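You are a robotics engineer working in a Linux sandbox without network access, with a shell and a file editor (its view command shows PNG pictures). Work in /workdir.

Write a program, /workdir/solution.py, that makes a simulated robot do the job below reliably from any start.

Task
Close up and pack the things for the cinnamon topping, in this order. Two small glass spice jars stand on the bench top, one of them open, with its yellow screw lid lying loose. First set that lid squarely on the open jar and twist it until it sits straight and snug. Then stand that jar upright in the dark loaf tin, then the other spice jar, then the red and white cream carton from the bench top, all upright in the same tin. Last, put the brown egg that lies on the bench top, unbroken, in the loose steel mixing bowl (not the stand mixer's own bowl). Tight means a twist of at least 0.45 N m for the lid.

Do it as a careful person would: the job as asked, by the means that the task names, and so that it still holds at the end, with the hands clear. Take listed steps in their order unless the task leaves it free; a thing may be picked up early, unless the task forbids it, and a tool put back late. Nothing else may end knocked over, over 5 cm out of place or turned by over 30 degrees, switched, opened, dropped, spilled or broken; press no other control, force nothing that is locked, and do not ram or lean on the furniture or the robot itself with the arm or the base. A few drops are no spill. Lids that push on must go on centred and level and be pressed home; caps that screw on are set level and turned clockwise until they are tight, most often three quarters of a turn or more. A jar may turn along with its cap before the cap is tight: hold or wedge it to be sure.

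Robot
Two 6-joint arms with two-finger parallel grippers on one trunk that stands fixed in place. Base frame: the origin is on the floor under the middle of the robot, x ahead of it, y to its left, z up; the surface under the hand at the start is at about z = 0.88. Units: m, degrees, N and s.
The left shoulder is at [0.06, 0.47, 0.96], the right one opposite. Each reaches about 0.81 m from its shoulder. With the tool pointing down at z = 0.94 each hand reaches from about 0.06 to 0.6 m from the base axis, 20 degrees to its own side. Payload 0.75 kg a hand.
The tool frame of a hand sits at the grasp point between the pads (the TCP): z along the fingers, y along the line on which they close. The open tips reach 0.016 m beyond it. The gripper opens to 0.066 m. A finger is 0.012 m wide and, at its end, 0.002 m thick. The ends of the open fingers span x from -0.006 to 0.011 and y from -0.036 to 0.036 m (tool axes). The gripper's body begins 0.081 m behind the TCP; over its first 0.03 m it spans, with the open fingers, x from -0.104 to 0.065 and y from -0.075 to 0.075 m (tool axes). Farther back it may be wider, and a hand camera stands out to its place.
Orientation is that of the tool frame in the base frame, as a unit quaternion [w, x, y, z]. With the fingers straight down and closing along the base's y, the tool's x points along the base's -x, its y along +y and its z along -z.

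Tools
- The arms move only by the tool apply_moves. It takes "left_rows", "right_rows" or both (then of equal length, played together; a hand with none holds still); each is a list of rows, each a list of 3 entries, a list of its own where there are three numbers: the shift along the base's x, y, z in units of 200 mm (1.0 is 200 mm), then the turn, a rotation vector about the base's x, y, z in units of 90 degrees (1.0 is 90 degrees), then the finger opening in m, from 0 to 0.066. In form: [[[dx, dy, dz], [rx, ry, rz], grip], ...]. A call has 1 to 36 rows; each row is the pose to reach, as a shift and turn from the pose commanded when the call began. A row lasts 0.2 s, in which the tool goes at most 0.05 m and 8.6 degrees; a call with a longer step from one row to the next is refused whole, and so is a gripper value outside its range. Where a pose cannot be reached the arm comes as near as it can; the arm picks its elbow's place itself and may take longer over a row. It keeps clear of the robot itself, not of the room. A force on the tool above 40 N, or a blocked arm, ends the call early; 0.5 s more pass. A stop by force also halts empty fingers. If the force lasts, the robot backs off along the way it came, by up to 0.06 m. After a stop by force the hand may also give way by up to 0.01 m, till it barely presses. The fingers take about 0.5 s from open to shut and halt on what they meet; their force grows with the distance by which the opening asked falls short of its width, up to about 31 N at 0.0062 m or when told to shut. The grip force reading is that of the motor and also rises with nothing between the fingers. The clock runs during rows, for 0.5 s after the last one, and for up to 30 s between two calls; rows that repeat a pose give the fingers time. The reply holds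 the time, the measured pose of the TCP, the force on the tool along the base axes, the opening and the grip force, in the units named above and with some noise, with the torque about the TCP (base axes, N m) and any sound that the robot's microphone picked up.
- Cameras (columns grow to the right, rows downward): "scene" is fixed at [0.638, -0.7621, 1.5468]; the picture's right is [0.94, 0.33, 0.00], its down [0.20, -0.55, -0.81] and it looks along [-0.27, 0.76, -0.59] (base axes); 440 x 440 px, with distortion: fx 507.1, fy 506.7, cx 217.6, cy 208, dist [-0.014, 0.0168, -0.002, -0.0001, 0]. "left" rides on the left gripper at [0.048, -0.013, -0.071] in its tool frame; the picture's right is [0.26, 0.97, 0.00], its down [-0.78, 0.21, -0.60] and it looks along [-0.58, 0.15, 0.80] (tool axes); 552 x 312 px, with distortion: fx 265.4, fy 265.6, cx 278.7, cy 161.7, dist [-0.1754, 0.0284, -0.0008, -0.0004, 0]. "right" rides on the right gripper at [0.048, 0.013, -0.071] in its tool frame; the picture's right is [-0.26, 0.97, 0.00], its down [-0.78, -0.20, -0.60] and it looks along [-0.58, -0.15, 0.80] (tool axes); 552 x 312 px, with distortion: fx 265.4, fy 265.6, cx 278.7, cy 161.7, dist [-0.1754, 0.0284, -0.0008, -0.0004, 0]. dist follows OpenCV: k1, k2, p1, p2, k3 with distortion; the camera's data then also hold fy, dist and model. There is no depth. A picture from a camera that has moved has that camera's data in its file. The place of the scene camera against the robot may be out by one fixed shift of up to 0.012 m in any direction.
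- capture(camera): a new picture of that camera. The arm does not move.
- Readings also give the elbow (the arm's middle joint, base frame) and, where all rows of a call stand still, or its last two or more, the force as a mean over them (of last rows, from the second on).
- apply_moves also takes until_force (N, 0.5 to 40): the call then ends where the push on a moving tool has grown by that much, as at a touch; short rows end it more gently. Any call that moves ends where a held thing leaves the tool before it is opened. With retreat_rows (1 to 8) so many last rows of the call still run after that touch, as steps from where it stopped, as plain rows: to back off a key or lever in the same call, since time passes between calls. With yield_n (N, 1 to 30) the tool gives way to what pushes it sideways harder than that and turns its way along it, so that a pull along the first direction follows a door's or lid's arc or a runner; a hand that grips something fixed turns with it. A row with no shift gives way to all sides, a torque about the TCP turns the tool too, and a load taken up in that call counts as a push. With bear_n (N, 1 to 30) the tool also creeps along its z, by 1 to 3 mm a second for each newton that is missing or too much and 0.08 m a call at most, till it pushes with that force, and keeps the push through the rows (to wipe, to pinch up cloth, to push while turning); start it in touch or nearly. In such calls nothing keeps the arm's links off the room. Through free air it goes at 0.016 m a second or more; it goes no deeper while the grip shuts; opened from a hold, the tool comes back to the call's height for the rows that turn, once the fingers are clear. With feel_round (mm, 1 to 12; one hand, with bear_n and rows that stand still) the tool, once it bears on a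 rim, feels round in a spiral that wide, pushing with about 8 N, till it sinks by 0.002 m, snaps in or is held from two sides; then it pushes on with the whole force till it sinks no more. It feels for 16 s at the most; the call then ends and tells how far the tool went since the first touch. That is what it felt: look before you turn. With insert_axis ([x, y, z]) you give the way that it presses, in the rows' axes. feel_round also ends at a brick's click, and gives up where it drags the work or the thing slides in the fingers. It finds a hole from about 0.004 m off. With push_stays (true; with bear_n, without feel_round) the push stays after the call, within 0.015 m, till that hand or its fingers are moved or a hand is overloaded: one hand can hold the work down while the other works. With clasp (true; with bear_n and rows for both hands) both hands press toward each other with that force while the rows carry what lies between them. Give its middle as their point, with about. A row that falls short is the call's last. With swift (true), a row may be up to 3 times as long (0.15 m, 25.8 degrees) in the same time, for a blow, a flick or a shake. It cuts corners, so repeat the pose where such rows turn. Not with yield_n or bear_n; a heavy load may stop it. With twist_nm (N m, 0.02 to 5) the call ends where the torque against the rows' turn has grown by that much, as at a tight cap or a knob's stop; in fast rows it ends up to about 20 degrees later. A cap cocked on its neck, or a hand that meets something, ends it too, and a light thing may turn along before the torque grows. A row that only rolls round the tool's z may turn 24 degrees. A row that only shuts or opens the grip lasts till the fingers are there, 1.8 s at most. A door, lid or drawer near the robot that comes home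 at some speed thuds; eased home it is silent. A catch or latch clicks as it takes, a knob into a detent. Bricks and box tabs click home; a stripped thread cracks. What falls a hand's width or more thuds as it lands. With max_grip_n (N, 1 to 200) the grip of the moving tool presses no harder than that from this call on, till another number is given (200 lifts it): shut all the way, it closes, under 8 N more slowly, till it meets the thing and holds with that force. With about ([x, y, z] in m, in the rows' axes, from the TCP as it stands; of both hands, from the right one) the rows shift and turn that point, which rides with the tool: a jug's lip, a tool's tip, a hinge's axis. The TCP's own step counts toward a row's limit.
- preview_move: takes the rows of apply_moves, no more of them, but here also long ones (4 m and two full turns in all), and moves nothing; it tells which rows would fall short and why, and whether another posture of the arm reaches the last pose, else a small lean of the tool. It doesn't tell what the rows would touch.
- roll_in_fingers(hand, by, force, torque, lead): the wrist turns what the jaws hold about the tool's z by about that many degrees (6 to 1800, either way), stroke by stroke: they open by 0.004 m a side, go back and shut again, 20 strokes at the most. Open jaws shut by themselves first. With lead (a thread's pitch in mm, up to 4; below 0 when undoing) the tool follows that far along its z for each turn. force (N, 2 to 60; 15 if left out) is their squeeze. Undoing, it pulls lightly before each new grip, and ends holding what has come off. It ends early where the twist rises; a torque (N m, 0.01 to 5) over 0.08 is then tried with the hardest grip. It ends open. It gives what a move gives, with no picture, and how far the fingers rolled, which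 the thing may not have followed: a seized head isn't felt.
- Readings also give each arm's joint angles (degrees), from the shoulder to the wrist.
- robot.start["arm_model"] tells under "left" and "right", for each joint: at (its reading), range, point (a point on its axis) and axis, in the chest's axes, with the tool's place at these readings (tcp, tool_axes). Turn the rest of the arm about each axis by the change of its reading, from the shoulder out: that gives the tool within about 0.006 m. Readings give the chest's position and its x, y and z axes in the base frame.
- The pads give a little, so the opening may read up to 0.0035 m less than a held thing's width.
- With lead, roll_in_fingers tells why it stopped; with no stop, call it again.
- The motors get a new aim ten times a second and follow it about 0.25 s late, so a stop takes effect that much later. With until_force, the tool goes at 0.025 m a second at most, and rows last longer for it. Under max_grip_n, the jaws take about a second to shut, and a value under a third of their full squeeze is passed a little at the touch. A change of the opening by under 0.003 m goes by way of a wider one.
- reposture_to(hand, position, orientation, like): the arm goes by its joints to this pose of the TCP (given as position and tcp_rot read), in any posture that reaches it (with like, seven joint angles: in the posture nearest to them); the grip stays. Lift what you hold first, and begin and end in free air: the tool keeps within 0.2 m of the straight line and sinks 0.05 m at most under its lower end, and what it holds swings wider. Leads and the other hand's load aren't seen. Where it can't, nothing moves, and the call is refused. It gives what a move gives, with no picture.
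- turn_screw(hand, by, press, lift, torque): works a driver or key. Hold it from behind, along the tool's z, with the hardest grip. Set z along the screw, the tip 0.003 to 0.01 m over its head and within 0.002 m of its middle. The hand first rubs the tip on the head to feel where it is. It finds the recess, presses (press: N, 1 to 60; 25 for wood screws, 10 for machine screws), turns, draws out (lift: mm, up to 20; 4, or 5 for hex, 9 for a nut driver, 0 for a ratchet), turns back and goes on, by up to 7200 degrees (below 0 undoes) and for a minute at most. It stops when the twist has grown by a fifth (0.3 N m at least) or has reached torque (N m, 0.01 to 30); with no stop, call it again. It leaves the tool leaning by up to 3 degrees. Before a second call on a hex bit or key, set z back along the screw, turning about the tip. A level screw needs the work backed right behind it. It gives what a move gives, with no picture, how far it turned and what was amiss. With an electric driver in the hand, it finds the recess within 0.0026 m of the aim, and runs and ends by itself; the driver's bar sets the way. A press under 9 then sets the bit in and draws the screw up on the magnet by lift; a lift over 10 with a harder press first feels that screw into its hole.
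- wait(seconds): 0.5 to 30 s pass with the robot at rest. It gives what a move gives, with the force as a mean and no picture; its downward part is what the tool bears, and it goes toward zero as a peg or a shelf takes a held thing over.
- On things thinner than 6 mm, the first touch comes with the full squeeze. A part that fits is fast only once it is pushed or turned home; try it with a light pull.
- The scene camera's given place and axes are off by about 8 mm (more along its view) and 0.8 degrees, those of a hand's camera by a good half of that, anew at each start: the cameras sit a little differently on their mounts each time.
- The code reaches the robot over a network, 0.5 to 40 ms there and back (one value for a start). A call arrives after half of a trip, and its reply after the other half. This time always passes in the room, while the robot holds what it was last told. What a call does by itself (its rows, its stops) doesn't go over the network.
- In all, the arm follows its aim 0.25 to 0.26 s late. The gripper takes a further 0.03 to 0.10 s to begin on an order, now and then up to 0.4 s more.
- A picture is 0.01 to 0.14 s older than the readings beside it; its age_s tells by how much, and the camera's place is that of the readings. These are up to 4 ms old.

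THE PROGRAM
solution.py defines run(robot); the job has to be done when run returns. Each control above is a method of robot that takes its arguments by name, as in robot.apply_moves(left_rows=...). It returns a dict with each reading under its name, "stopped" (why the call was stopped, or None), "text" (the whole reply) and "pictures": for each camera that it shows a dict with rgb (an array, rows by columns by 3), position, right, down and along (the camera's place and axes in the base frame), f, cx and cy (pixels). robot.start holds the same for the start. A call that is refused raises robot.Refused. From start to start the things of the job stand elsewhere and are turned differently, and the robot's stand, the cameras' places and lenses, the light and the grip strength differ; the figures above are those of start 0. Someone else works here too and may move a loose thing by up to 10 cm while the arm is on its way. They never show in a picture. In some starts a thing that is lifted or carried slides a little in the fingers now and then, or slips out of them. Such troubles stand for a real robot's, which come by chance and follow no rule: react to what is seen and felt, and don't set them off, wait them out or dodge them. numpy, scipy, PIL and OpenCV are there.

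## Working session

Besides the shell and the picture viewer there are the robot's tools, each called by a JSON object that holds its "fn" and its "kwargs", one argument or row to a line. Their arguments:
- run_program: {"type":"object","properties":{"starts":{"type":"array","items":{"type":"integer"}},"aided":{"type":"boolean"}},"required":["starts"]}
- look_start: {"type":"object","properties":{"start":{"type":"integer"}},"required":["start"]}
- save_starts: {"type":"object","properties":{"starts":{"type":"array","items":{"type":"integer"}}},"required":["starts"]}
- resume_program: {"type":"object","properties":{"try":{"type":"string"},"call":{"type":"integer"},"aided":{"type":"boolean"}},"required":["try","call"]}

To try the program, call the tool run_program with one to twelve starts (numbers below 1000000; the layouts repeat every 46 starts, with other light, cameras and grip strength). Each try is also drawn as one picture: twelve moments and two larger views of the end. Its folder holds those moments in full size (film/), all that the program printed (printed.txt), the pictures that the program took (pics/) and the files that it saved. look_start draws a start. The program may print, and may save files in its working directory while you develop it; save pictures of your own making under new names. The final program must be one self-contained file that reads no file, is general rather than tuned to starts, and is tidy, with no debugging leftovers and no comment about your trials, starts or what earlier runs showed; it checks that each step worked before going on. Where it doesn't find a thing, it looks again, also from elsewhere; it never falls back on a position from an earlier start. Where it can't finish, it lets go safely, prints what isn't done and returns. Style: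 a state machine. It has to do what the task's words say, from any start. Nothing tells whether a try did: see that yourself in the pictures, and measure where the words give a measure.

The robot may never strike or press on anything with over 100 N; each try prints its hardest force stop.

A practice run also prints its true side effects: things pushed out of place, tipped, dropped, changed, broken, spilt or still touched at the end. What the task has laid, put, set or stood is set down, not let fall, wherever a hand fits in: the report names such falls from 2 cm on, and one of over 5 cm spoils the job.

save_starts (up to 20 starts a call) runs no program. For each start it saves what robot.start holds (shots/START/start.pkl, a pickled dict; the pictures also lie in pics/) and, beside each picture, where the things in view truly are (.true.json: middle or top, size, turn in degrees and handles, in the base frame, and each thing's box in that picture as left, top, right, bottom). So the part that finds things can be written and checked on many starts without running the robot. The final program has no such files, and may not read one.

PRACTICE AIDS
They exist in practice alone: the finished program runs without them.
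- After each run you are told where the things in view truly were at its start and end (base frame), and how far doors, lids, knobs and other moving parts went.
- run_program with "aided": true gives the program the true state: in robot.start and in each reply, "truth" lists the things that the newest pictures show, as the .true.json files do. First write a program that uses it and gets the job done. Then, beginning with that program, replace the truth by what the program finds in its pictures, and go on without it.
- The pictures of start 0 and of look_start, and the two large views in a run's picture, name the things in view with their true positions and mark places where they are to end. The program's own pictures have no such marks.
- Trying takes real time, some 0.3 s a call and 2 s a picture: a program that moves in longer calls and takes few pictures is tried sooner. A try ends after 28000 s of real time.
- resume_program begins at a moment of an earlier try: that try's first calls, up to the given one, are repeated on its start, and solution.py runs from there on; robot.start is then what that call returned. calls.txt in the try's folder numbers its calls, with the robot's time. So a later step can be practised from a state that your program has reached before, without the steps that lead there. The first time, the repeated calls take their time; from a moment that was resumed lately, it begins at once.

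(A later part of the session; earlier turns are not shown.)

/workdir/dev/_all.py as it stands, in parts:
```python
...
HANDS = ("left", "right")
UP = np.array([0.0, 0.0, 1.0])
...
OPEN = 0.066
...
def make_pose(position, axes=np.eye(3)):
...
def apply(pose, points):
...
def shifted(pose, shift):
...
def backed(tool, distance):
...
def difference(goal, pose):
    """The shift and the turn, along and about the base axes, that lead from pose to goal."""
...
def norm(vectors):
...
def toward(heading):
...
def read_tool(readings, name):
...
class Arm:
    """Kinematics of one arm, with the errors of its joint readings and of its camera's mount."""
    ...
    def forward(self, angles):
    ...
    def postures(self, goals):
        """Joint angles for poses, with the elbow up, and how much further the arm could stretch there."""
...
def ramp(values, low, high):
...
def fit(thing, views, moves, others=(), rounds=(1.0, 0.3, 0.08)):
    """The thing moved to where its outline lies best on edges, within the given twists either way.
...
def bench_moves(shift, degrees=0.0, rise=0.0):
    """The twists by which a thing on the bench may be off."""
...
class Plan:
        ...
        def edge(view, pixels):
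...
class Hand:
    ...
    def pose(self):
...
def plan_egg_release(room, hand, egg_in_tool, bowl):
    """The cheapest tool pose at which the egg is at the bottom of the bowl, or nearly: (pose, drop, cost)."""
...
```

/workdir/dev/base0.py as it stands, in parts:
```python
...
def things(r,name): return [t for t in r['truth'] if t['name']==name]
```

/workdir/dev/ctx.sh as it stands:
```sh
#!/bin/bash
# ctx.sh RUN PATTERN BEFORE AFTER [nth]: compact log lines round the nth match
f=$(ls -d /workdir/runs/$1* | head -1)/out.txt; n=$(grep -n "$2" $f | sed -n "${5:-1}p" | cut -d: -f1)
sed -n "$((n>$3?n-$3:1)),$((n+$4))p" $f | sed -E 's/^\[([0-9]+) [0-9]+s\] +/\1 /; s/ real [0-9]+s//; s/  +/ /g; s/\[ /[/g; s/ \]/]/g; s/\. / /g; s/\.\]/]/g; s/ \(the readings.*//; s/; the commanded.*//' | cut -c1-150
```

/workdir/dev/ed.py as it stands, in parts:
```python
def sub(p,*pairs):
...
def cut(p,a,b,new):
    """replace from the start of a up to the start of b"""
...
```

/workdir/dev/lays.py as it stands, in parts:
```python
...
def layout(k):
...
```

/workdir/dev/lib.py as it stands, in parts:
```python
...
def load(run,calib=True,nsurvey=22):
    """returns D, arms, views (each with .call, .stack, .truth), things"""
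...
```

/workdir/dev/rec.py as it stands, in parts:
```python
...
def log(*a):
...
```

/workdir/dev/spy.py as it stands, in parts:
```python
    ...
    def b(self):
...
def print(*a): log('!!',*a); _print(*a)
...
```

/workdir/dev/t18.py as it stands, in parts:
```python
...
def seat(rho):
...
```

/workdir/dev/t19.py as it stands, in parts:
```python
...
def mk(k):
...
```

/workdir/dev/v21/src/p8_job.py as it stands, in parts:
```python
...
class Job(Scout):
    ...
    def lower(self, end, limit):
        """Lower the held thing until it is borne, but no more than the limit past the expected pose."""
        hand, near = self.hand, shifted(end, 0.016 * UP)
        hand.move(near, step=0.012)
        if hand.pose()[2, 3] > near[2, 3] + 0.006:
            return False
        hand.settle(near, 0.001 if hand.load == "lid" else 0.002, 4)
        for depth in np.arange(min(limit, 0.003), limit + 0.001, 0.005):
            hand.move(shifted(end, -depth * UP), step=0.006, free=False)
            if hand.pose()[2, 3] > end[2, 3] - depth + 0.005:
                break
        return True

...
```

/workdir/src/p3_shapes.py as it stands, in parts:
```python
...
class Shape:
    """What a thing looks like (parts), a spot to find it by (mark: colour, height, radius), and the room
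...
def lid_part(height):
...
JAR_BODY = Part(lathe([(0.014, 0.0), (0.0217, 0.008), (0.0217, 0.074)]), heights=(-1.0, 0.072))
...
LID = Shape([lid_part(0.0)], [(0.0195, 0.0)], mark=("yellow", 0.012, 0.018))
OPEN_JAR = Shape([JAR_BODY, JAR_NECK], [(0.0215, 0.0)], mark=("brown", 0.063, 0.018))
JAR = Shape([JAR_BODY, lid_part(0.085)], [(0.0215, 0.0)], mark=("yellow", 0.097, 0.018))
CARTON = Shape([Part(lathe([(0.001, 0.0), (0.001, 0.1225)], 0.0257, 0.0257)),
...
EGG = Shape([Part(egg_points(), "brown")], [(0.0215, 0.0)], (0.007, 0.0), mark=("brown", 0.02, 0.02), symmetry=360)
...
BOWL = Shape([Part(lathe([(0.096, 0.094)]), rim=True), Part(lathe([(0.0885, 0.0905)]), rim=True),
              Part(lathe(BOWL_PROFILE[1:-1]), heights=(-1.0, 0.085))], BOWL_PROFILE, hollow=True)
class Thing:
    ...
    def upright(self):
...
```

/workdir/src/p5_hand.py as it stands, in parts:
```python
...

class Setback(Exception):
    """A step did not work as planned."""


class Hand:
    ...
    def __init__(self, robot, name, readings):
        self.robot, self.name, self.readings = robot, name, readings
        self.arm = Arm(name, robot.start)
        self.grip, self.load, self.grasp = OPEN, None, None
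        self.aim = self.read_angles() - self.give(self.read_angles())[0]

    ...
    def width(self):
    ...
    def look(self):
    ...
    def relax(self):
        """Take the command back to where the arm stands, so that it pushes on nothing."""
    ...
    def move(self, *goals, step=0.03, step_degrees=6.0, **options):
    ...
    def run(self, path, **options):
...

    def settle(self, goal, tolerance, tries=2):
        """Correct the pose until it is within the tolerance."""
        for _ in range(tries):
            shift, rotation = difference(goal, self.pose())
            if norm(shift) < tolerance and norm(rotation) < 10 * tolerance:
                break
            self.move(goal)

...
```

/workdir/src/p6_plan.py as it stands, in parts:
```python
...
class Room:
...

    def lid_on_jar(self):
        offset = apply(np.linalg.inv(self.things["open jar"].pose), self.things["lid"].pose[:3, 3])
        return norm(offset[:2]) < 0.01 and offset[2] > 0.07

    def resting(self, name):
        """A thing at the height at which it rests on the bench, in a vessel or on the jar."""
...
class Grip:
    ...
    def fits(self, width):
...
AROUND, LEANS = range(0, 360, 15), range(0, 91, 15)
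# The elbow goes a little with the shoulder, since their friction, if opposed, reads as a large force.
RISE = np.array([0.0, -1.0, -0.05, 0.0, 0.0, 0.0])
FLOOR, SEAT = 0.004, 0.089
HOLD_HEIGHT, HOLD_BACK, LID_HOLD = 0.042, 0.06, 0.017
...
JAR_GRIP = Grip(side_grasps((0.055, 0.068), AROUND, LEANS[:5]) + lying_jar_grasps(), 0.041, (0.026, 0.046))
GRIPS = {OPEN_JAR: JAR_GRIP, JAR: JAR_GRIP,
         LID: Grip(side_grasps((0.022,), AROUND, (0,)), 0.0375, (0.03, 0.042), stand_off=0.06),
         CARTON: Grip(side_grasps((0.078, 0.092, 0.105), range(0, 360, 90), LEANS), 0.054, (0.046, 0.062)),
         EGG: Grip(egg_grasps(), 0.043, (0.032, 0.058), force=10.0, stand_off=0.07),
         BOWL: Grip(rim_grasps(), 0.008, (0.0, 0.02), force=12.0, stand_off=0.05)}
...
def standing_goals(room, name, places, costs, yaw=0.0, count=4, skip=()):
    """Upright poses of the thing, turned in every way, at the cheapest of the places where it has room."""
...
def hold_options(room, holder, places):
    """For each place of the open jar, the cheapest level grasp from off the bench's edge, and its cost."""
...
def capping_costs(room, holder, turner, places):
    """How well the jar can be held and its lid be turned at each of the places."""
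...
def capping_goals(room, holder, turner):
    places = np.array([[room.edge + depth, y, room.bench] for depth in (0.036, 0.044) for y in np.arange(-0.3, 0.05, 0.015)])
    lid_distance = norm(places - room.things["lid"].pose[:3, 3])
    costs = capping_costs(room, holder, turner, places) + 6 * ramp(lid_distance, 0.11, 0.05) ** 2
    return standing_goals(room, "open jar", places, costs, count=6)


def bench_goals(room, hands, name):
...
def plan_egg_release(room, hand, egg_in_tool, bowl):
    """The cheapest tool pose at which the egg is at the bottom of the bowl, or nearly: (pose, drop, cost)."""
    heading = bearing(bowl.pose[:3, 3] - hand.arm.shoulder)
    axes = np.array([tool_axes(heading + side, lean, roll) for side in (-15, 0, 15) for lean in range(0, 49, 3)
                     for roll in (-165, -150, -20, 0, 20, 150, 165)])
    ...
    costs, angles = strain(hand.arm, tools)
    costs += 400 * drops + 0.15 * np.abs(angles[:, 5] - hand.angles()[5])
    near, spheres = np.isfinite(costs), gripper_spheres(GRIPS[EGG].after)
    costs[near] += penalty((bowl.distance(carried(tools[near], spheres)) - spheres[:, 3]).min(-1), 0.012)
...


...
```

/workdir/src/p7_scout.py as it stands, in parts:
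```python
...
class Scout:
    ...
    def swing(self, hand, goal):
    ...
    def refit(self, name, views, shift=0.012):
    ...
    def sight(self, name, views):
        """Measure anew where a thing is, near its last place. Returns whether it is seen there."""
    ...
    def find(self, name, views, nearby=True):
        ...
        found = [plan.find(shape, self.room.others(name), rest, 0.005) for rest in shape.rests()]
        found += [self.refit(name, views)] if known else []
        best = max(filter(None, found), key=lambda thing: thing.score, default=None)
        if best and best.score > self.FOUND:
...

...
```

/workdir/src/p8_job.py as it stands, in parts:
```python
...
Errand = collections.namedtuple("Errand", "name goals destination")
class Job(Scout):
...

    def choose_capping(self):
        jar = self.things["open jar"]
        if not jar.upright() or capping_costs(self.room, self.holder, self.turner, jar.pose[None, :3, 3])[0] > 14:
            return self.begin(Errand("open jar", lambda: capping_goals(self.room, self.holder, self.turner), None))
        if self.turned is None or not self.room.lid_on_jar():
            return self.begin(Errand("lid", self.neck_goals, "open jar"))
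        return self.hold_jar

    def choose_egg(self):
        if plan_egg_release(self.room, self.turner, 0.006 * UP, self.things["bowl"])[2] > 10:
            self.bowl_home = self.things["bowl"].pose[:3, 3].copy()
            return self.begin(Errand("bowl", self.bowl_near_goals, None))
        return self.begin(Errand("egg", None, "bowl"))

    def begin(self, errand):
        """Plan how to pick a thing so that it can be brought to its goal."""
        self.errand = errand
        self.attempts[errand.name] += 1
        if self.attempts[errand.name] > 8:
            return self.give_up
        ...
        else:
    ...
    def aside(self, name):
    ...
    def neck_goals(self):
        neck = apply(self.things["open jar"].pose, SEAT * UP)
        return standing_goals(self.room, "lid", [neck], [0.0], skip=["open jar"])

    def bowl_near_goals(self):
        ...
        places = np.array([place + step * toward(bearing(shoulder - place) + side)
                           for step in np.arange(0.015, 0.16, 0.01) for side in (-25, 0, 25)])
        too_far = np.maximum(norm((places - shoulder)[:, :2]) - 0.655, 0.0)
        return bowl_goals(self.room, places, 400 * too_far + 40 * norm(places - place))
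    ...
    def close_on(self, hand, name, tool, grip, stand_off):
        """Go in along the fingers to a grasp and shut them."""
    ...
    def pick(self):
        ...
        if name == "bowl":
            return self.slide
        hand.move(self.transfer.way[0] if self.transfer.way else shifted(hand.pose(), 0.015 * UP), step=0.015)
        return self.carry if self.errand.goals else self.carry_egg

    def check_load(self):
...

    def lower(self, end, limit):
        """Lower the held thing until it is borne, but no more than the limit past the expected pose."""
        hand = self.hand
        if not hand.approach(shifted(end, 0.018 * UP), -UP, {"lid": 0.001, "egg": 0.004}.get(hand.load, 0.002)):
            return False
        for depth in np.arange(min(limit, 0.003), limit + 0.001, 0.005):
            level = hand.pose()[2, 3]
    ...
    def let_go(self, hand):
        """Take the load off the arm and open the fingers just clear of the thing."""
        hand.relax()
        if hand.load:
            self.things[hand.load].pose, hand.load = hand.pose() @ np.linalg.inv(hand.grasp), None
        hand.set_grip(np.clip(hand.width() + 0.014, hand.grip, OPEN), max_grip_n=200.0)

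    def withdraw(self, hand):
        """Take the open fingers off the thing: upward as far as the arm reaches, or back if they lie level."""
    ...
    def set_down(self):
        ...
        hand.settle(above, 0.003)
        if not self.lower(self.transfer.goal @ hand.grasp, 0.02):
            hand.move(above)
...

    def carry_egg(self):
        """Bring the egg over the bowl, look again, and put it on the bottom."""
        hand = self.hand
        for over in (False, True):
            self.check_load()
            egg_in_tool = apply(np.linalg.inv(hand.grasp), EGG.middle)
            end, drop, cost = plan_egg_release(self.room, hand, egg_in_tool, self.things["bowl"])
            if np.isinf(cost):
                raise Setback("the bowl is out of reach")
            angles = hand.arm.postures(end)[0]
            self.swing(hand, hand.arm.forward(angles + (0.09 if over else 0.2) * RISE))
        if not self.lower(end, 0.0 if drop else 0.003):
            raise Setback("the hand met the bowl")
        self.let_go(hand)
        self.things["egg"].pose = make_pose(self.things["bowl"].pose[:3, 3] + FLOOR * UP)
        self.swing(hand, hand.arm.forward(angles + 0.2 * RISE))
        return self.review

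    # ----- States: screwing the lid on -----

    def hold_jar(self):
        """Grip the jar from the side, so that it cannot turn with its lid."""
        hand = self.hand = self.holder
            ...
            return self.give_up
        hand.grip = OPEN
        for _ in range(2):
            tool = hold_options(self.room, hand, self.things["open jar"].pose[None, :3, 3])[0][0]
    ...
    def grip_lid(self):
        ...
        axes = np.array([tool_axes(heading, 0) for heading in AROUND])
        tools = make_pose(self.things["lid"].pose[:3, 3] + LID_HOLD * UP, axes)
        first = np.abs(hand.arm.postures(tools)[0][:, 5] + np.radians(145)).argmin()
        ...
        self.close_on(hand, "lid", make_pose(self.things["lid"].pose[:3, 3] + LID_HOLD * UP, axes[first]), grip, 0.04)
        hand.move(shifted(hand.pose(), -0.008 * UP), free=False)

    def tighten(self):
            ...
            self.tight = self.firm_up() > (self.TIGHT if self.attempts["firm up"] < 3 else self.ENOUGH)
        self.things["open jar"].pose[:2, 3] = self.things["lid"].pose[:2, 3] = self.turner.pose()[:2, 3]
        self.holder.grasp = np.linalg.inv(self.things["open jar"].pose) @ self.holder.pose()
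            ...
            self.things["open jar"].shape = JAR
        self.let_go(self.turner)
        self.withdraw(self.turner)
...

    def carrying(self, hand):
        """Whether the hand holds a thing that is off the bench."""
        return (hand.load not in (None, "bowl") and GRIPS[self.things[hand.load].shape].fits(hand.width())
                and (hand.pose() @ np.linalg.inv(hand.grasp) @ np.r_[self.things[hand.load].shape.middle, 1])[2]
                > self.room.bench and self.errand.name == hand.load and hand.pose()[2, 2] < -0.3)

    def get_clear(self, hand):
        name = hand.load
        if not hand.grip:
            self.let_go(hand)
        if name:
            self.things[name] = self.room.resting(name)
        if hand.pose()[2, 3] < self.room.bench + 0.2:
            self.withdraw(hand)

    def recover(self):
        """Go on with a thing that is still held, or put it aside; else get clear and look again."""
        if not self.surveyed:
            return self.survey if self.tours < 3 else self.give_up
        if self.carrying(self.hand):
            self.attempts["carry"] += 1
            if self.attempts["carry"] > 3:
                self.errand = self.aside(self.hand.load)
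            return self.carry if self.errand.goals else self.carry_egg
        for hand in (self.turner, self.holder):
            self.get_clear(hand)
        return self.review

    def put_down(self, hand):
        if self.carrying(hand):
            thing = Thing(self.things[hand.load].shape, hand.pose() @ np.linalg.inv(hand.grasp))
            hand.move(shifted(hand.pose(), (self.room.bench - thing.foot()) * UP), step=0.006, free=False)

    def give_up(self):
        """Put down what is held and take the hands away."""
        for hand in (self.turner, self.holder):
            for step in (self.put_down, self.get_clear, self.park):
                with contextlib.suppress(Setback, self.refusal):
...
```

View /workdir/m1.png

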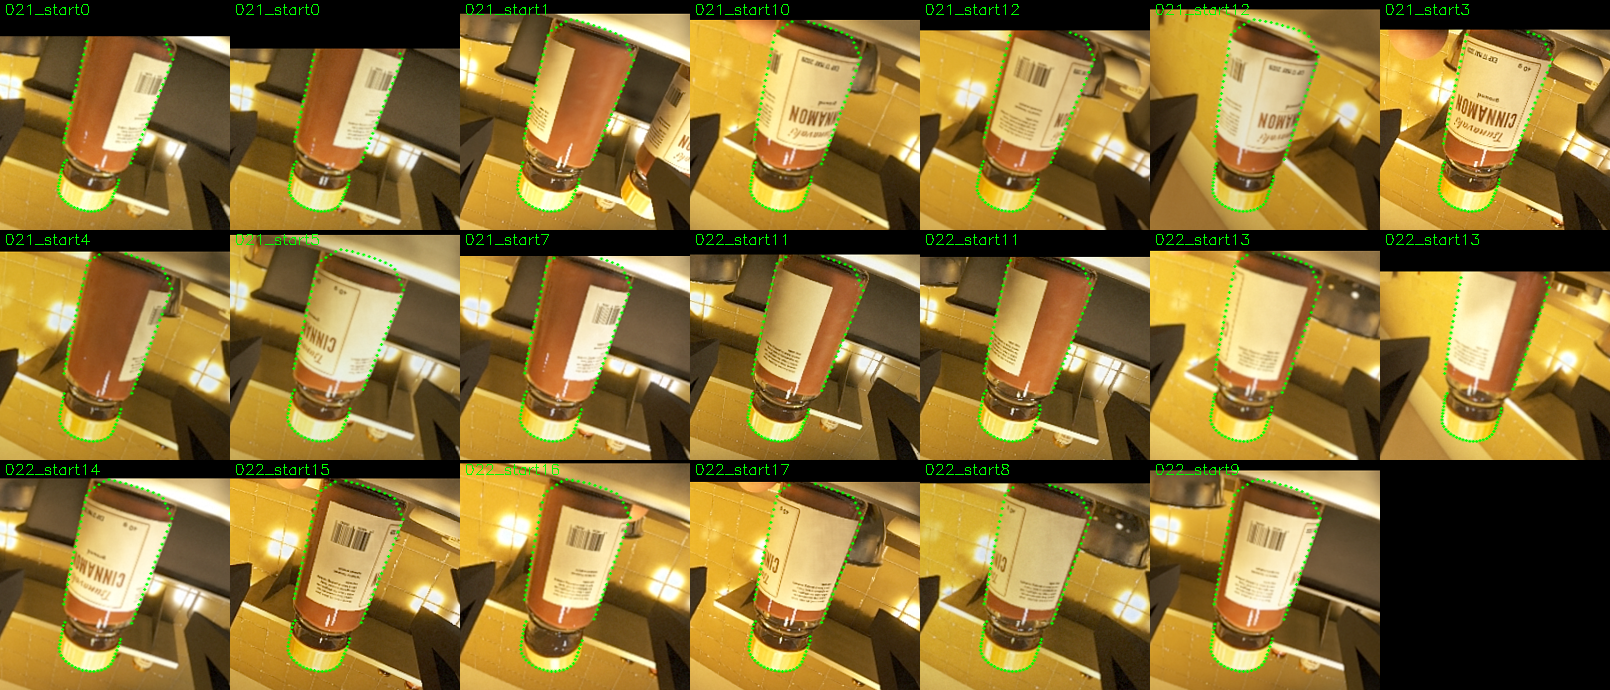

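```bash
cd /workdir && dev/ctx.sh 022_start8 "Setback in carry_egg" 10 14; echo ------; dev/ctx.sh 022_start15 "== pick bowl" 2 78 | grep -v truth; echo; dev/ctx.sh 022_start15 "held thing left" 8 14
```

```text
256 grip r 0.0 w 0.0413 8.4 [0.4556 -0.22 0.9064] 
257 r [0.4549 -0.2202 0.9214] err [-0.6 -0.3 0] 0.1 F [4 1 -7] w 0.0413 
257 == carry_egg egg
258 truth egg [0.447, -0.224, 0.915] 16.0 102
258 load egg [258] w 0.0413 slid(tool) [0 1.8 1.1] [-0 -4.4 -0] [0.453 -0.2224 0.8959] tilt4 s0.66 
260 r [0.6205 -0.1642 1.0446] err [0.1 0.8 -1.5] 0.5 F [-7 -3 2] w 0.0413 
261 truth egg [0.618, -0.165, 1.04] 85.0 74
261 load egg [261] w 0.0413 slid(tool) [-1.1 -0.7 -0.3] [-0 -1.3 0] [0.6322 -0.1593 1.0228] tilt24 s0.44 
262 track bowl [261, 262] d [3 -3 1] 0.55 wide [0 -0 2] 0.52
263 r [0.6258 -0.1619 0.9715] err [-0.1 1.2 -2] 0.3 F [-1 1 3] w 0.0413 
263 !! Setback in carry_egg: the right arm cannot reach a pose
263 == recover egg
263 == carry_egg egg
264 truth egg [0.623, -0.163, 0.966] 92.0 80
264 load egg [264] w 0.0413 slid(tool) [0 0 0] [0 0 0] [0.6353 -0.1581 0.9484] tilt18 s0.44 KEPT
265 track bowl [264, 265] d [1 1 0] 0.60 wide [1 0 1] 0.56
266 r [0.6218 -0.1668 1.0461] err [0.2 -1.3 -0.2] 0.5 F [-26 -12 -11] w 0.0413 
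267 load egg [267] w 0.0413 slid(tool) [-0.3 -0 0.1] [0 -2.4 -0] [0.6325 -0.1621 1.0237] tilt22 s0.44 
268 track bowl [267, 268] d [1 -0 1] 0.54 wide [0 -0 2] 0.50
270 r [0.6266 -0.1669 0.9725] err [0.3 -2.5 -1] 0.5 F [7 5 6] w 0.0413 
270 !! Setback in carry_egg: the right arm cannot reach a pose
270 == recover egg
270 == carry_egg egg
271 truth egg [0.623, -0.167, 0.967] 114.0 80
271 load egg [271] w 0.0413 slid(tool) [0.4 -0.2 -0.1] [-0 -0.6 0] [0.6356 -0.163 0.9494] tilt15 s0.49 
------
257 stays egg True 0.94
257 == choose carton
257 == pick bowl
257 plan right cost 8.0 lean 48 h 0.088 q [24 42 56 21 37 -56] goal [0.6669 -0.226 0.8787]
258 l [0.2705 0.3806 1.1701] err [0.4 0.6 0.1] 0.4 F [6 -0 9] w 0.066 
259 r [0.6395 -0.1745 0.9971] err [-1 -0.1 -2.9] 0.5 F [-10 -3 -0] w 0.0303 
260 sight bowl [260] d [-0.4 1.3 3.3] [0.7454 -0.193 0.882] tilt0 s0.65 
261 r [0.6407 -0.1733 1.0046] err [0.6 -0.3 1.4] 0.3 F [-2 -1 -10] w 0.0303 
262 r [0.6616 -0.1538 0.9772] err [0.1 0.5 -0.8] 0.2 F [-24 -11 -3] w 0.0303 
263 r [0.6688 -0.1487 0.9706] err [0.5 -0.2 0.6] 0.4 F [-27 -11 -4] w 0.0303 
264 grip r 0.0 w 0.0048 11.3 [0.6686 -0.147 0.9706] 
264 == slide bowl
265 r [0.5907 -0.1797 0.9702] err [0.5 0.3 -0.4] 0.2 F [22 9 -2] w 0.0048 
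267 grip r 0.0188 w 0.0189 0.0 [0.5907 -0.1795 0.9706] 
268 r [0.5629 -0.2042 1.0052] err [0.5 -0.1 1.6] 0.4 F [18 9 -1] w 0.0189 
268 == review bowl
270 r [0.2691 -0.3793 1.1707] err [-0.9 0.7 0.7] 0.3 F [5 6 8] w 0.0189 
272 track bowl [272] d [0 -0 3] 0.66 wide [1 -0 2] 0.63
272 track open jar [271, 272] d [-1 -3 3] 0.50 wide [2 -8 0] 0.64
272 stays egg True 1.0
272 == choose bowl
272 == pick egg
272 plan right cost 3.7 lean 24 h 0.024 q [32 30 80 -24 61 -107] goal None
273 r [0.5133 -0.2397 0.967] err [-0.1 0.2 -3.2] 0.1 F [-10 -6 -2] w 0.0646 
274 sight egg [274] d [-0.2 -0 -0.4] [0.5356 -0.2524 0.8815] tilt0 s0.63 
275 r [0.5343 -0.2514 0.9192] err [0.7 0.5 2.5] 0.3 F [4 4 6] w 0.0646 
276 r [0.5384 -0.2549 0.9063] err [0.6 -0.6 0.5] 0.2 F [4 4 6] w 0.0646 
277 grip r 0.0 w 0.0403 7.5 [0.5382 -0.2562 0.9048] 
278 r [0.5373 -0.2566 0.9199] err [-0.9 -0.4 0.2] 0.3 F [-4 -2 -9] w 0.0403 
278 == carry_egg egg
279 load egg [279] w 0.0403 slid(tool) [-0.6 -1.2 0.6] [-0 4.6 0] [0.5354 -0.2542 0.8959] tilt4 s0.44 
281 r [0.6545 -0.2338 1.0421] err [-0.4 -0.2 -2.3] 0.4 F [-32 -12 -13] w 0.0403 
282 load egg [282] w 0.0403 slid(tool) [0 -0.1 -0.8] [0 1.1 0] [0.6533 -0.2298 1.0191] tilt13 s0.45 
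283 track bowl [282, 283] d [4 2 0] 0.65 wide [2 2 1] 0.59
284 r [0.6579 -0.2319 0.9663] err [-1.6 -0 -4.6] 1.1 F [-16 -6 -3] w 0.0403 
284 !! Setback in carry_egg: the right arm cannot reach a pose
284 == recover egg
284 == carry_egg egg
285 load egg [285] w 0.0403 slid(tool) [-0.5 0.2 0] [-0 -2.7 0] [0.6523 -0.2292 0.9431] tilt6 s0.40 
286 track bowl [285, 286] d [2 2 3] 0.60 wide [2 2 3] 0.57
288 r [0.6556 -0.2285 1.0533] err [1.6 2.1 3.7] 76.1 F [-3 -1 -2] w 0.0403 stopped in row 8 (right hand): the force on the tool passed its limit at 40
288 !! Setback in carry_egg: the right arm was stopped: stopped in row 8 (right hand): the force on the tool passed its limit at 40 N
288 == recover egg
288 == carry_egg egg
289 load egg [289] w 0.0403 slid(tool) [-0.7 -0.1 0.7] [-0 -1.2 0] [0.6704 -0.2378 1.0354] tilt38 s0.59 
290 track bowl [289, 290] d [3 1 1] 0.65 wide [4 1 1] 0.60
291 r [0.654 -0.2313 1.0667] err [-0.1 -0.8 16.1] 15.7 F [11 5 7] w 0.0403 stopped in row 13 (right hand): the force on the tool passed its limit at 4
291 !! Setback in carry_egg: the right arm was stopped: stopped in row 13 (right hand): the force on the tool passed its limit at 40 N
291 == recover egg
291 == carry_egg egg
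292 load egg [292] w 0.0403 slid(tool) [1.2 0.2 -0.6] [0 4.2 -0] [0.6581 -0.2359 1.0439] tilt20 s0.45 
293 track bowl [292, 293] d [4 2 -0] 0.72 wide [3 2 0] 0.65
294 r [0.6512 -0.2325 1.0752] err [-2.4 -1.7 25.8] 10.6 F [-4 -2 -0] w 0.0403 stopped in row 4 (right hand): the force on the tool passed its limit at
294 !! Setback in carry_egg: the right arm was stopped: stopped in row 4 (right hand): the force on the tool passed its limit at 40 N
294 == recover egg
294 == carry egg
295 load egg [295] w 0.0403 slid(tool) [0.3 0.4 -0.7] [-0 1.3 -0] [0.6553 -0.2359 1.0531] tilt21 s0.42 
297 r [0.416 -0.2333 1.0862] err [-2.2 2.1 11] 1.3 F [17 9 7] w 0.04 
298 load egg [298] w 0.04 slid(tool) [-1.1 -0.2 0.5] [0 -2.6 -0] [0.4133 -0.2392 1.0632] tilt1 s0.42 
299 == set_down egg
300 r [0.4194 -0.2356 1.0857] err [2.2 -1.4 -0.5] 0.5 F [-15 -5 -10] w 0.04 
301 r [0.4169 -0.2341 0.9339] err [-0.3 0 -0.1] 0.2 F [2 1 6] w 0.04 
302 r [0.4175 -0.2337 0.9223] err [0.2 0.5 0.3] 0.2 F [5 1 6] w 0.04 
303 r [0.4178 -0.2338 0.9041] err [0.6 0.4 3.1] 0.4 F [5 2 10] w 0.04 press 
304 r [0.4187 -0.2323 0.9026] err [1.5 1.9 6.6] 1.0 F [3 -0 13] w 0.0396 press 
306 grip r 0.0535 w 0.0536 0.0 [0.4188 -0.2327 0.9026] 
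307 r [0.4194 -0.2328 0.9782] err [0.6 -0.2 0.6] 0.2 F [-1 -1 -10] w 0.0536 
307 == review egg
309 l [0.2711 0.381 1.1678] err [1.1 0.9 -2.2] 0.8 F [-7 -3 -11] w 0.066 
310 r [0.2695 -0.3804 1.1704] err [-0.5 -0.4 0.4] 0.3 F [7 3 9] w 0.0536 
312 track egg [308, 312] d [-0 -0 -0] 0.72 wide [0 -0 1] 0.65
312 stays egg True 1.0

184 == choose open jar
184 == pick other jar
184 plan left cost 5.9 lean 30 h 0.068 q [50 -1 119 -5 32 8] goal [0.4958 0.0942 0.8847]
185 l [0.3091 0.1808 1.0131] err [0.9 -0.9 -0.6] 0.2 F [1 -0 7] w 0.0631 
186 sight other jar [186] d [0.3 -0.2 0.2] [0.3351 0.1551 0.881] tilt0 s0.79 
187 l [0.3299 0.1591 0.9581] err [-0.9 -0.2 -1.3] 0.4 F [-2 1 5] w 0.0631 
188 l [0.3353 0.1556 0.9485] err [0.2 0.6 -0.4] 0.4 F [-5 10 0] w 0.0631 
189 grip l 0.0 w 0.0424 27.3 [0.3356 0.1552 0.9486] 
190 l [0.3348 0.1558 1.0417] err [0 0.6 2.9] 0.2 F [1 -1 2] w 0.0 stopped in row 9 (left hand): the held thing left the tool
190 !! Setback in pick: the left arm was stopped: stopped in row 9 (left hand): the held thing left the tool
190 == recover other jar
192 grip l 0.014 w 0.014 0.0 [0.3346 0.1558 1.0417] 
193 l [0.3341 0.155 1.122] err [-0.5 -0.8 5.4] 1.0 F [-10 10 -11] w 0.014 
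193 == review other jar
195 r [0.271 -0.3805 1.168] err [1 -0.5 -2] 0.6 F [-6 4 -10] w 0.0513 
196 l [0.2698 0.3806 1.1713] err [-0.2 0.5 1.3] 0.3 F [8 -5 8] w 0.014 
198 track tin [194, 198] d [0 -0 1] 0.68 wide [2 -0 -0] 0.60
198 track other jar [197] d [1 -1 -1] 0.72 wide [1 0 0] 0.70
198 track open jar [194, 198] d [-1 -5 -1] 0.54 wide [2 -8 1] 0.63
198 stays egg True 1.0
198 == choose other jar
198 == pick other jar
198 plan left cost 5.9 lean 30 h 0.068 q [50 -2 119 -4 32 7] goal [0.4958 0.0942 0.8847]
```

```bash
cd /workdir/dev && cat > t26.py <<'EOF'
from lib import *
rows=[]
for d in sorted(glob.glob('/workdir/runs/02[12]_*')):
    D=pickle.load(open(d+'/log.pkl','rb')); arms={h:Arm(h,D['start']) for h in HANDS}
    for n,kw,r,st in D['calls']:
        for h in HANDS:
            if h+'_rows' in kw and not {'spin','lower'}&set(st[:4]):
                rows.append((arms[h].postures(read_tool(r,h))[1],norm(np.array(r[h+'_wrist_force'])),'force' in (r['stopped'] or '')))
R=np.array(rows)
for lo,hi in zip([0,.006,.009,.012,.016,.02,.025,.03,.04,.06],[.006,.009,.012,.016,.02,.025,.03,.04,.06,.1]):
    m=(R[:,0]>=lo)&(R[:,0]<hi)
    if m.any(): print(lo,hi,m.sum(),'F',np.percentile(R[m,1],[50,90,100]).round(0),'stops',R[m,2].sum())
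from t19 import *
ds=[]
for k in range(34):
    room=mk(k); b=room.things['bowl']; t,d,c=plan_egg_release(room,R,np.array([0,0,.005]),b); ds.append((norm((b.pose[:3,3]-R.arm.shoulder)[:2]),R.arm.postures(t)[1],d,c,np.degrees(np.arccos(-t[2,2]))))
np.set_printoptions(precision=3); print(np.array(sorted(ds))[::2])
EOF
python3 t26.py
```

```text
0 0.006 66 F [24. 30. 34.] stops 0.0
0.006 0.009 47 F [17. 34. 40.] stops 3.0
0.009 0.012 83 F [30. 36. 40.] stops 6.0
0.012 0.016 66 F [30. 34. 39.] stops 1.0
0.016 0.02 30 F [30. 33. 35.] stops 0.0
0.02 0.025 65 F [27. 31. 34.] stops 0.0
0.025 0.03 29 F [27. 32. 34.] stops 0.0
0.03 0.04 219 F [24. 30. 36.] stops 0.0
0.04 0.06 368 F [23. 28. 32.] stops 0.0
0.06 0.1 776 F [16. 23. 29.] stops 0.0
[[ 0.578  0.028  0.     1.952  6.   ]
 [ 0.604  0.032  0.     3.008 12.   ]
 [ 0.622  0.014  0.     3.84  12.   ]
 [ 0.622  0.014  0.     3.84  12.   ]
 [ 0.622  0.014  0.     3.84  12.   ]
 [ 0.622  0.014  0.     3.84  12.   ]
 [ 0.63   0.008  0.     4.596 12.   ]
 [ 0.668  0.011  0.01  10.04  24.   ]
 [ 0.668  0.011  0.01  10.04  24.   ]
 [ 0.668  0.011  0.01  10.04  24.   ]
 [ 0.668  0.011  0.01  10.04  24.   ]
 [ 0.668  0.011  0.01  10.04  24.   ]
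 [ 0.668  0.011  0.01  10.04  24.   ]
 [ 0.676  0.012  0.015 13.062 30.   ]
 [ 0.688  0.011  0.03  16.508 33.   ]
 [ 0.715 -0.125  0.       inf    nan]
 [ 0.736 -0.146  0.       inf  0.   ]]/workdir/dev/t26.py:16: RuntimeWarning: invalid value encountered in arccos
  room=mk(k); b=room.things['bowl']; t,d,c=plan_egg_release(room,R,np.array([0,0,.005]),b); ds.append((norm((b.pose[:3,3]-R.arm.shoulder)[:2]),R.arm.postures(t)[1],d,c,np.degrees(np.arccos(-t[2,2]))))
```

```bash
cd /workdir && cat > /tmp/e6.py <<'EOF'
import sys; sys.path.insert(0,'dev')
from ed import *
sub('src/p3_shapes.py','''JAR = Shape([JAR_BODY, lid_part(0.085)]''','''LIDDED_JAR = Shape([JAR_BODY, lid_part(0.088)], [(0.0215, 0.0)], mark=("yellow", 0.1, 0.018))
JAR = Shape([JAR_BODY, lid_part(0.085)]''')
sub('src/p6_plan.py','GRIPS = {OPEN_JAR: JAR_GRIP, JAR: JAR_GRIP,','GRIPS = {OPEN_JAR: JAR_GRIP, LIDDED_JAR: JAR_GRIP, JAR: JAR_GRIP,',
'''# The elbow goes a little with the shoulder, since their friction, if opposed, reads as a large force.
RISE = np.array([0.0, -1.0, -0.05, 0.0, 0.0, 0.0])
''','',
'''    lid_distance = norm(places - room.things["lid"].pose[:3, 3])
    costs = capping_costs(room, holder, turner, places) + 6 * ramp(lid_distance, 0.11, 0.05) ** 2
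''','''    costs = capping_costs(room, holder, turner, places)
    if "lid" in room.things:
        costs += 6 * ramp(norm(places - room.things["lid"].pose[:3, 3]), 0.11, 0.05) ** 2
''',
'''    costs += 400 * drops + 0.15 * np.abs(angles[:, 5] - hand.angles()[5])
''','''    costs += (400 * drops + 20 * ramp(hand.arm.postures(tools)[1], 0.02, 0.008) ** 2
              + 0.15 * np.abs(angles[:, 5] - hand.angles()[5]))
''',
'''    def lid_on_jar(self):
''','''    def seat(self):
        """The pose of a lid that sits loose on the open jar."""
        return self.things["open jar"].pose @ make_pose(SEAT * UP)

    def lid_on_jar(self):
''',
'''        offset = apply(np.linalg.inv(self.things["open jar"].pose), self.things["lid"].pose[:3, 3])
        return norm(offset[:2]) < 0.01 and offset[2] > 0.07
''','''        return norm(difference(self.seat(), self.things["lid"].pose)[0]) < 0.02
''')
sub('src/p5_hand.py','''class Setback(Exception):''','''# To raise an arm, the elbow goes a little with the shoulder: their friction, if opposed, reads as a large force.
RISE = np.array([0.0, -1.0, -0.05, 0.0, 0.0, 0.0])


class Setback(Exception):''',
'self.grip, self.load, self.grasp = OPEN, None, None','self.grip, self.load, self.grasp, self.aloft = OPEN, None, None, False',
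'''    def settle(''','''    def dip(self, level, **options):
        """Bring the tool to a level by an arc about the shoulder, which works even at full stretch."""
        angles, arm = self.angles(), self.pose()[:3, 3] - self.arm.shoulder
        rise = level - self.pose()[2, 3]
        self.run(np.linspace(angles, angles + rise / norm(arm[:2]) * RISE, int(abs(rise) / 0.012) + 3), **options)

    def settle(''')
sub('src/p7_scout.py','''        found += [self.refit(name, views)] if known else []
''','''        if known:
            found.append(self.refit(name, views))
        if known and name == "lid":
            found.append(fit(Thing(LID, self.room.seat()), views, bench_moves(0.012, 0.0, 0.003)))
''')
cut('src/p8_job.py','    def choose_capping(','    def begin(','''    def choose_capping(self):
        """From when the lid is seen on the neck, it and the jar count as one thing."""
        jar = self.things["open jar"]
        if self.turned is not None and "lid" in self.things and self.room.lid_on_jar():
            jar.shape = LIDDED_JAR
            del self.things["lid"]
        if not jar.upright() or capping_costs(self.room, self.holder, self.turner, jar.pose[None, :3, 3])[0] > 14:
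            return self.begin(Errand("open jar", lambda: capping_goals(self.room, self.holder, self.turner), None))
        return self.begin(Errand("lid", self.neck_goals, "open jar")) if "lid" in self.things else self.hold_jar

    def choose_egg(self):
        bowl = self.things["bowl"]
        if plan_egg_release(self.room, self.turner, 0.006 * UP, bowl)[2] < 8 or self.attempts["bowl"] > 3:
            return self.begin(Errand("egg", None, "bowl"))
        if self.bowl_home is None:
            self.bowl_home = bowl.pose[:3, 3].copy()
        return self.begin(Errand("bowl", self.bowl_near_goals, None))

''')
sub('src/p8_job.py','''        neck = apply(self.things["open jar"].pose, SEAT * UP)
        return standing_goals(self.room, "lid", [neck], [0.0], skip=["open jar"])
''','''        return standing_goals(self.room, "lid", [self.room.seat()[:3, 3]], [0.0], skip=["open jar"])
''','- 0.655, 0.0)','- 0.625, 0.0)','np.arange(0.015, 0.16, 0.01)','np.arange(0.015, 0.18, 0.01)',
'''            return self.slide
        hand.move(''','''            return self.slide
        hand.aloft = True
        hand.move(''',
'''        hand.relax()
        if hand.load:
''','''        hand.relax()
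        hand.aloft = False
        if hand.load:
''',
'{"lid": 0.001, "egg": 0.004}.get(hand.load, 0.002)','0.001 if hand.load == "lid" else 0.002',
'''    def lower(self, end, limit):
        """Lower the held thing until it is borne, but no more than the limit past the expected pose."""
''','''    def lower(self, end):
        """Lower the held thing to about this pose, until it is borne. Returns whether the way was free."""
''','np.arange(min(limit, 0.003), limit + 0.001, 0.005)','np.arange(0.003, 0.02, 0.005)',
'self.lower(self.transfer.goal @ hand.grasp, 0.02)','self.lower(self.transfer.goal @ hand.grasp)')
cut('src/p8_job.py','    def carry_egg(','    # ----- States: screwing','''    def carry_egg(self):
        """Bring the egg over the bowl, look again, and put it on the bottom."""
        hand = self.hand
        for _ in range(2):
            self.check_load()
            egg_in_tool = apply(np.linalg.inv(hand.grasp), EGG.middle)
            end, drop, cost = plan_egg_release(self.room, hand, egg_in_tool, self.things["bowl"])
            if np.isinf(cost):
                raise Setback("the bowl is out of reach")
            self.swing(hand, hand.arm.forward(hand.arm.postures(end)[0] + 0.2 * RISE))
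        above, level = hand.pose()[2, 3], end[2, 3]
        hand.dip(level + 0.015)
        if hand.pose()[2, 3] > level + 0.028:
            hand.dip(above)
            raise Setback("the hand met the bowl")
        hand.dip(level - 0.004 - drop, free=False)
        self.let_go(hand)
        self.things["egg"].pose = make_pose(self.things["bowl"].pose[:3, 3] + FLOOR * UP)
        hand.dip(above)
        return self.review

''')
cut('src/p8_job.py','        hand.grip = OPEN\n        for _ in range(2):','        hand.relax()\n        return self.tighten','''        hand.grip, jar = OPEN, self.things["open jar"].pose
        tool = hold_options(self.room, hand, jar[None, :3, 3])[0][0]
        self.swing(hand, backed(tool, HOLD_BACK))
        if not self.sight("open jar", [self.look(hand)]):
            raise Setback("the jar is not where it was")
        tool = shifted(tool, difference(self.things["open jar"].pose, jar)[0])
        self.close_on(hand, "open jar", tool, JAR_GRIP, HOLD_BACK)
''')
cut('src/p8_job.py','        tools = make_pose(self.things["lid"].pose[:3, 3] + LID_HOLD','        hand.move(shifted(hand.pose(), -0.008','''        tools = make_pose(self.room.seat()[:3, 3] + LID_HOLD * UP, axes)
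        first = np.abs(hand.arm.postures(tools)[0][:, 5] + np.radians(145)).argmin()
        self.swing(hand, backed(tools[first], 0.04))
        if not self.sight("open jar", [self.look(hand)]):
            raise Setback("the lid is not seen on the jar")
        self.close_on(hand, "open jar", make_pose(self.room.seat()[:3, 3] + LID_HOLD * UP, axes[first]), grip, 0.04)
''')
cut('src/p8_job.py','        self.things["open jar"].pose[:2, 3] = self.things["lid"]','        self.let_go(self.turner)','''        jar, self.turner.load = self.things["open jar"], None
        jar.pose[:2, 3], jar.shape = self.turner.pose()[:2, 3], JAR if self.tight else LIDDED_JAR
        self.holder.grasp = np.linalg.inv(jar.pose) @ self.holder.pose()
''')
cut('src/p8_job.py','    def carrying(','    def give_up','''    def carrying(self, hand):
        return hand.aloft and GRIPS[self.things[hand.load].shape].fits(hand.width())

    def put_down(self, hand):
        """Lower what the hand carries until something bears it."""
        while self.carrying(hand):
            level = hand.pose()[2, 3]
            hand.move(shifted(hand.pose(), -0.015 * UP), step=0.006, free=False)
            hand.aloft = hand.pose()[2, 3] < level - 0.004

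    def get_clear(self, hand):
        name = hand.load
        if not hand.grip:
            self.let_go(hand)
        if name:
            self.things[name] = self.room.resting(name)
        if hand.pose()[2, 3] < self.room.bench + 0.2:
            self.withdraw(hand)

    def recover(self):
        """Go on with a thing that is still held, or put it aside; else get clear and look again."""
        if not self.surveyed:
            return self.survey if self.tours < 3 else self.give_up
        if self.carrying(self.hand):
            self.attempts["carry"] += 1
            if self.attempts["carry"] > 2:
                self.errand = self.aside(self.hand.load)
            if self.attempts["carry"] < 6:
                return self.carry if self.errand.goals else self.carry_egg
            self.put_down(self.hand)
        for hand in (self.turner, self.holder):
            self.get_clear(hand)
        if self.things["open jar"].shape is LIDDED_JAR:
            self.things["open jar"].shape, self.things["lid"] = OPEN_JAR, Thing(LID, self.room.seat())
        return self.review

''')
EOF
python3 /tmp/e6.py; dev/b.sh; cd dev; cat > t27.py <<'EOF'
from t19 import *
room=mk(0)
for d in np.arange(.58,.69,.01):
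    b=Thing(BOWL,make_pose(R.arm.shoulder*[1,1,0]+d*toward(25)+.88*UP)); t,dr,c=plan_egg_release(room,R,np.array([0,0,.006]),b)
    print(f"{d:.2f} spare {R.arm.postures(t)[1]:.3f} drop {dr} cost {c:.1f} lean {np.degrees(np.arccos(-t[2,2])):.0f}",np.degrees(R.arm.postures(t)[0]).round(0))
B={}
for d in sorted(glob.glob('/workdir/runs/0[012]*')):
    try: D=pickle.load(open(d+'/log.pkl','rb')); b=[t for c in D['calls'][:50] for t in c[2].get('truth') or [] if t['name']=='steel mixing bowl'][0]
    except Exception: continue
    B[int(d.split('start')[-1])%46]=b['centre']
for k in range(34):
    L=[t for t in layout(k) if t['name'] in('bowl','steel mixing bowl')]
    if L: B.setdefault(k,L[0].get('centre',L[0].get('top')))
pickle.dump(B,open('bowls.pkl','wb'))
for k,c in sorted(B.items()):
    room=mk(k); e=room.things['egg'].pose[:3,3]; print(k,room.edge.__round__(2),c[:2],f"d {norm((c-R.arm.shoulder)[:2]):.3f}",'egg',e[:2],f"{norm((e-c)[:2]):.3f}")
EOF
python3 t27.py
```

```text
0.58 spare 0.055 drop 0.0 cost 1.9 lean 12 [ 24.  39.  61.   4.  69. 148.]
0.59 spare 0.046 drop 0.0 cost 2.2 lean 12 [ 24.  41.  56.   4.  71. 148.]
0.60 spare 0.036 drop 0.0 cost 2.6 lean 12 [ 24.  44.  51.   3.  73. 148.]
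0.61 spare 0.026 drop 0.0 cost 3.0 lean 12 [ 24.  47.  45.   3.  76. 148.]
0.62 spare 0.027 drop 0.0 cost 4.2 lean 15 [ 24.  47.  46.   4.  73. 148.]
0.63 spare 0.027 drop 0.0 cost 4.8 lean 15 [ 25.  47.  46.   0.  72. 165.]
0.64 spare 0.017 drop 0.0 cost 6.3 lean 15 [ 25.  51.  39.   0.  75. 165.]
0.65 spare 0.020 drop 0.005 cost 7.4 lean 21 [ 25.  50.  41.   0.  68. 165.]
0.66 spare 0.020 drop 0.01 cost 9.8 lean 24 [ 25.  50.  41.   0.  65. 165.]
0.67 spare 0.018 drop 0.015 cost 12.3 lean 30 [ 22.  51.  39.  10.  61. 145.]
0.68 spare 0.019 drop 0.03 cost 16.2 lean 33 [ 25.  50.  40.   0.  57. 165.]
0 0.25 [0.661, -0.28] d 0.630 egg [ 0.28 -0.32] 0.378
1 0.25 [0.673, -0.258] d 0.649 egg [ 0.35 -0.22] 0.320
2 0.25 [0.623, -0.192] d 0.628 egg [ 0.42 -0.27] 0.217
3 0.3 [0.651, -0.229] d 0.638 egg [ 0.37 -0.21] 0.286
4 0.25 [0.674, -0.231] d 0.659 egg [ 0.52 -0.39] 0.215
5 0.25 [0.689, -0.176] d 0.694 egg [ 0.46 -0.4 ] 0.323
6 0.25 [0.638, -0.232] d 0.625 egg [ 0.27 -0.34] 0.387
7 0.3 [0.71, -0.167] d 0.717 egg [ 0.38 -0.32] 0.363
8 0.25 [0.668, -0.141] d 0.691 egg [ 0.45 -0.22] 0.233
9 0.25 [0.628, -0.247] d 0.610 egg [ 0.33 -0.31] 0.309
10 0.35 [0.711, -0.244] d 0.689 egg [ 0.49 -0.25] 0.219
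11 0.3 [0.644, -0.265] d 0.619 egg [ 0.5  -0.36] 0.169
12 0.3 [0.74, -0.187] d 0.736 egg [ 0.59 -0.35] 0.221
13 0.3 [0.711, -0.164] d 0.719 egg [ 0.49 -0.36] 0.298
14 0.25 [0.602, -0.268] d 0.578 egg [ 0.48 -0.38] 0.167
15 0.3 [0.741, -0.194] d 0.735 egg [ 0.53 -0.25] 0.218
16 0.3 [0.678, -0.18] d 0.683 egg [ 0.48 -0.12] 0.207
17 0.35 [0.694, -0.217] d 0.683 egg [ 0.58 -0.31] 0.149
20 0.25 [0.662, -0.136] d 0.688 egg [ 0.43 -0.31] 0.291
24 0.25 [0.653, -0.241] d 0.636 egg [ 0.44 -0.41] 0.277
25 0.3 [0.588, -0.176] d 0.604 egg [ 0.44 -0.2 ] 0.149
27 0.35 [0.712, -0.123] d 0.738 egg [ 0.5  -0.39] 0.340
28 0.35 [0.721, -0.33] d 0.676 egg [ 0.47 -0.35] 0.250
29 0.25 [0.65, -0.145] d 0.673 egg [ 0.38 -0.34] 0.329
32 0.3 [0.606, -0.232] d 0.596 egg [ 0.41 -0.2 ] 0.202
```

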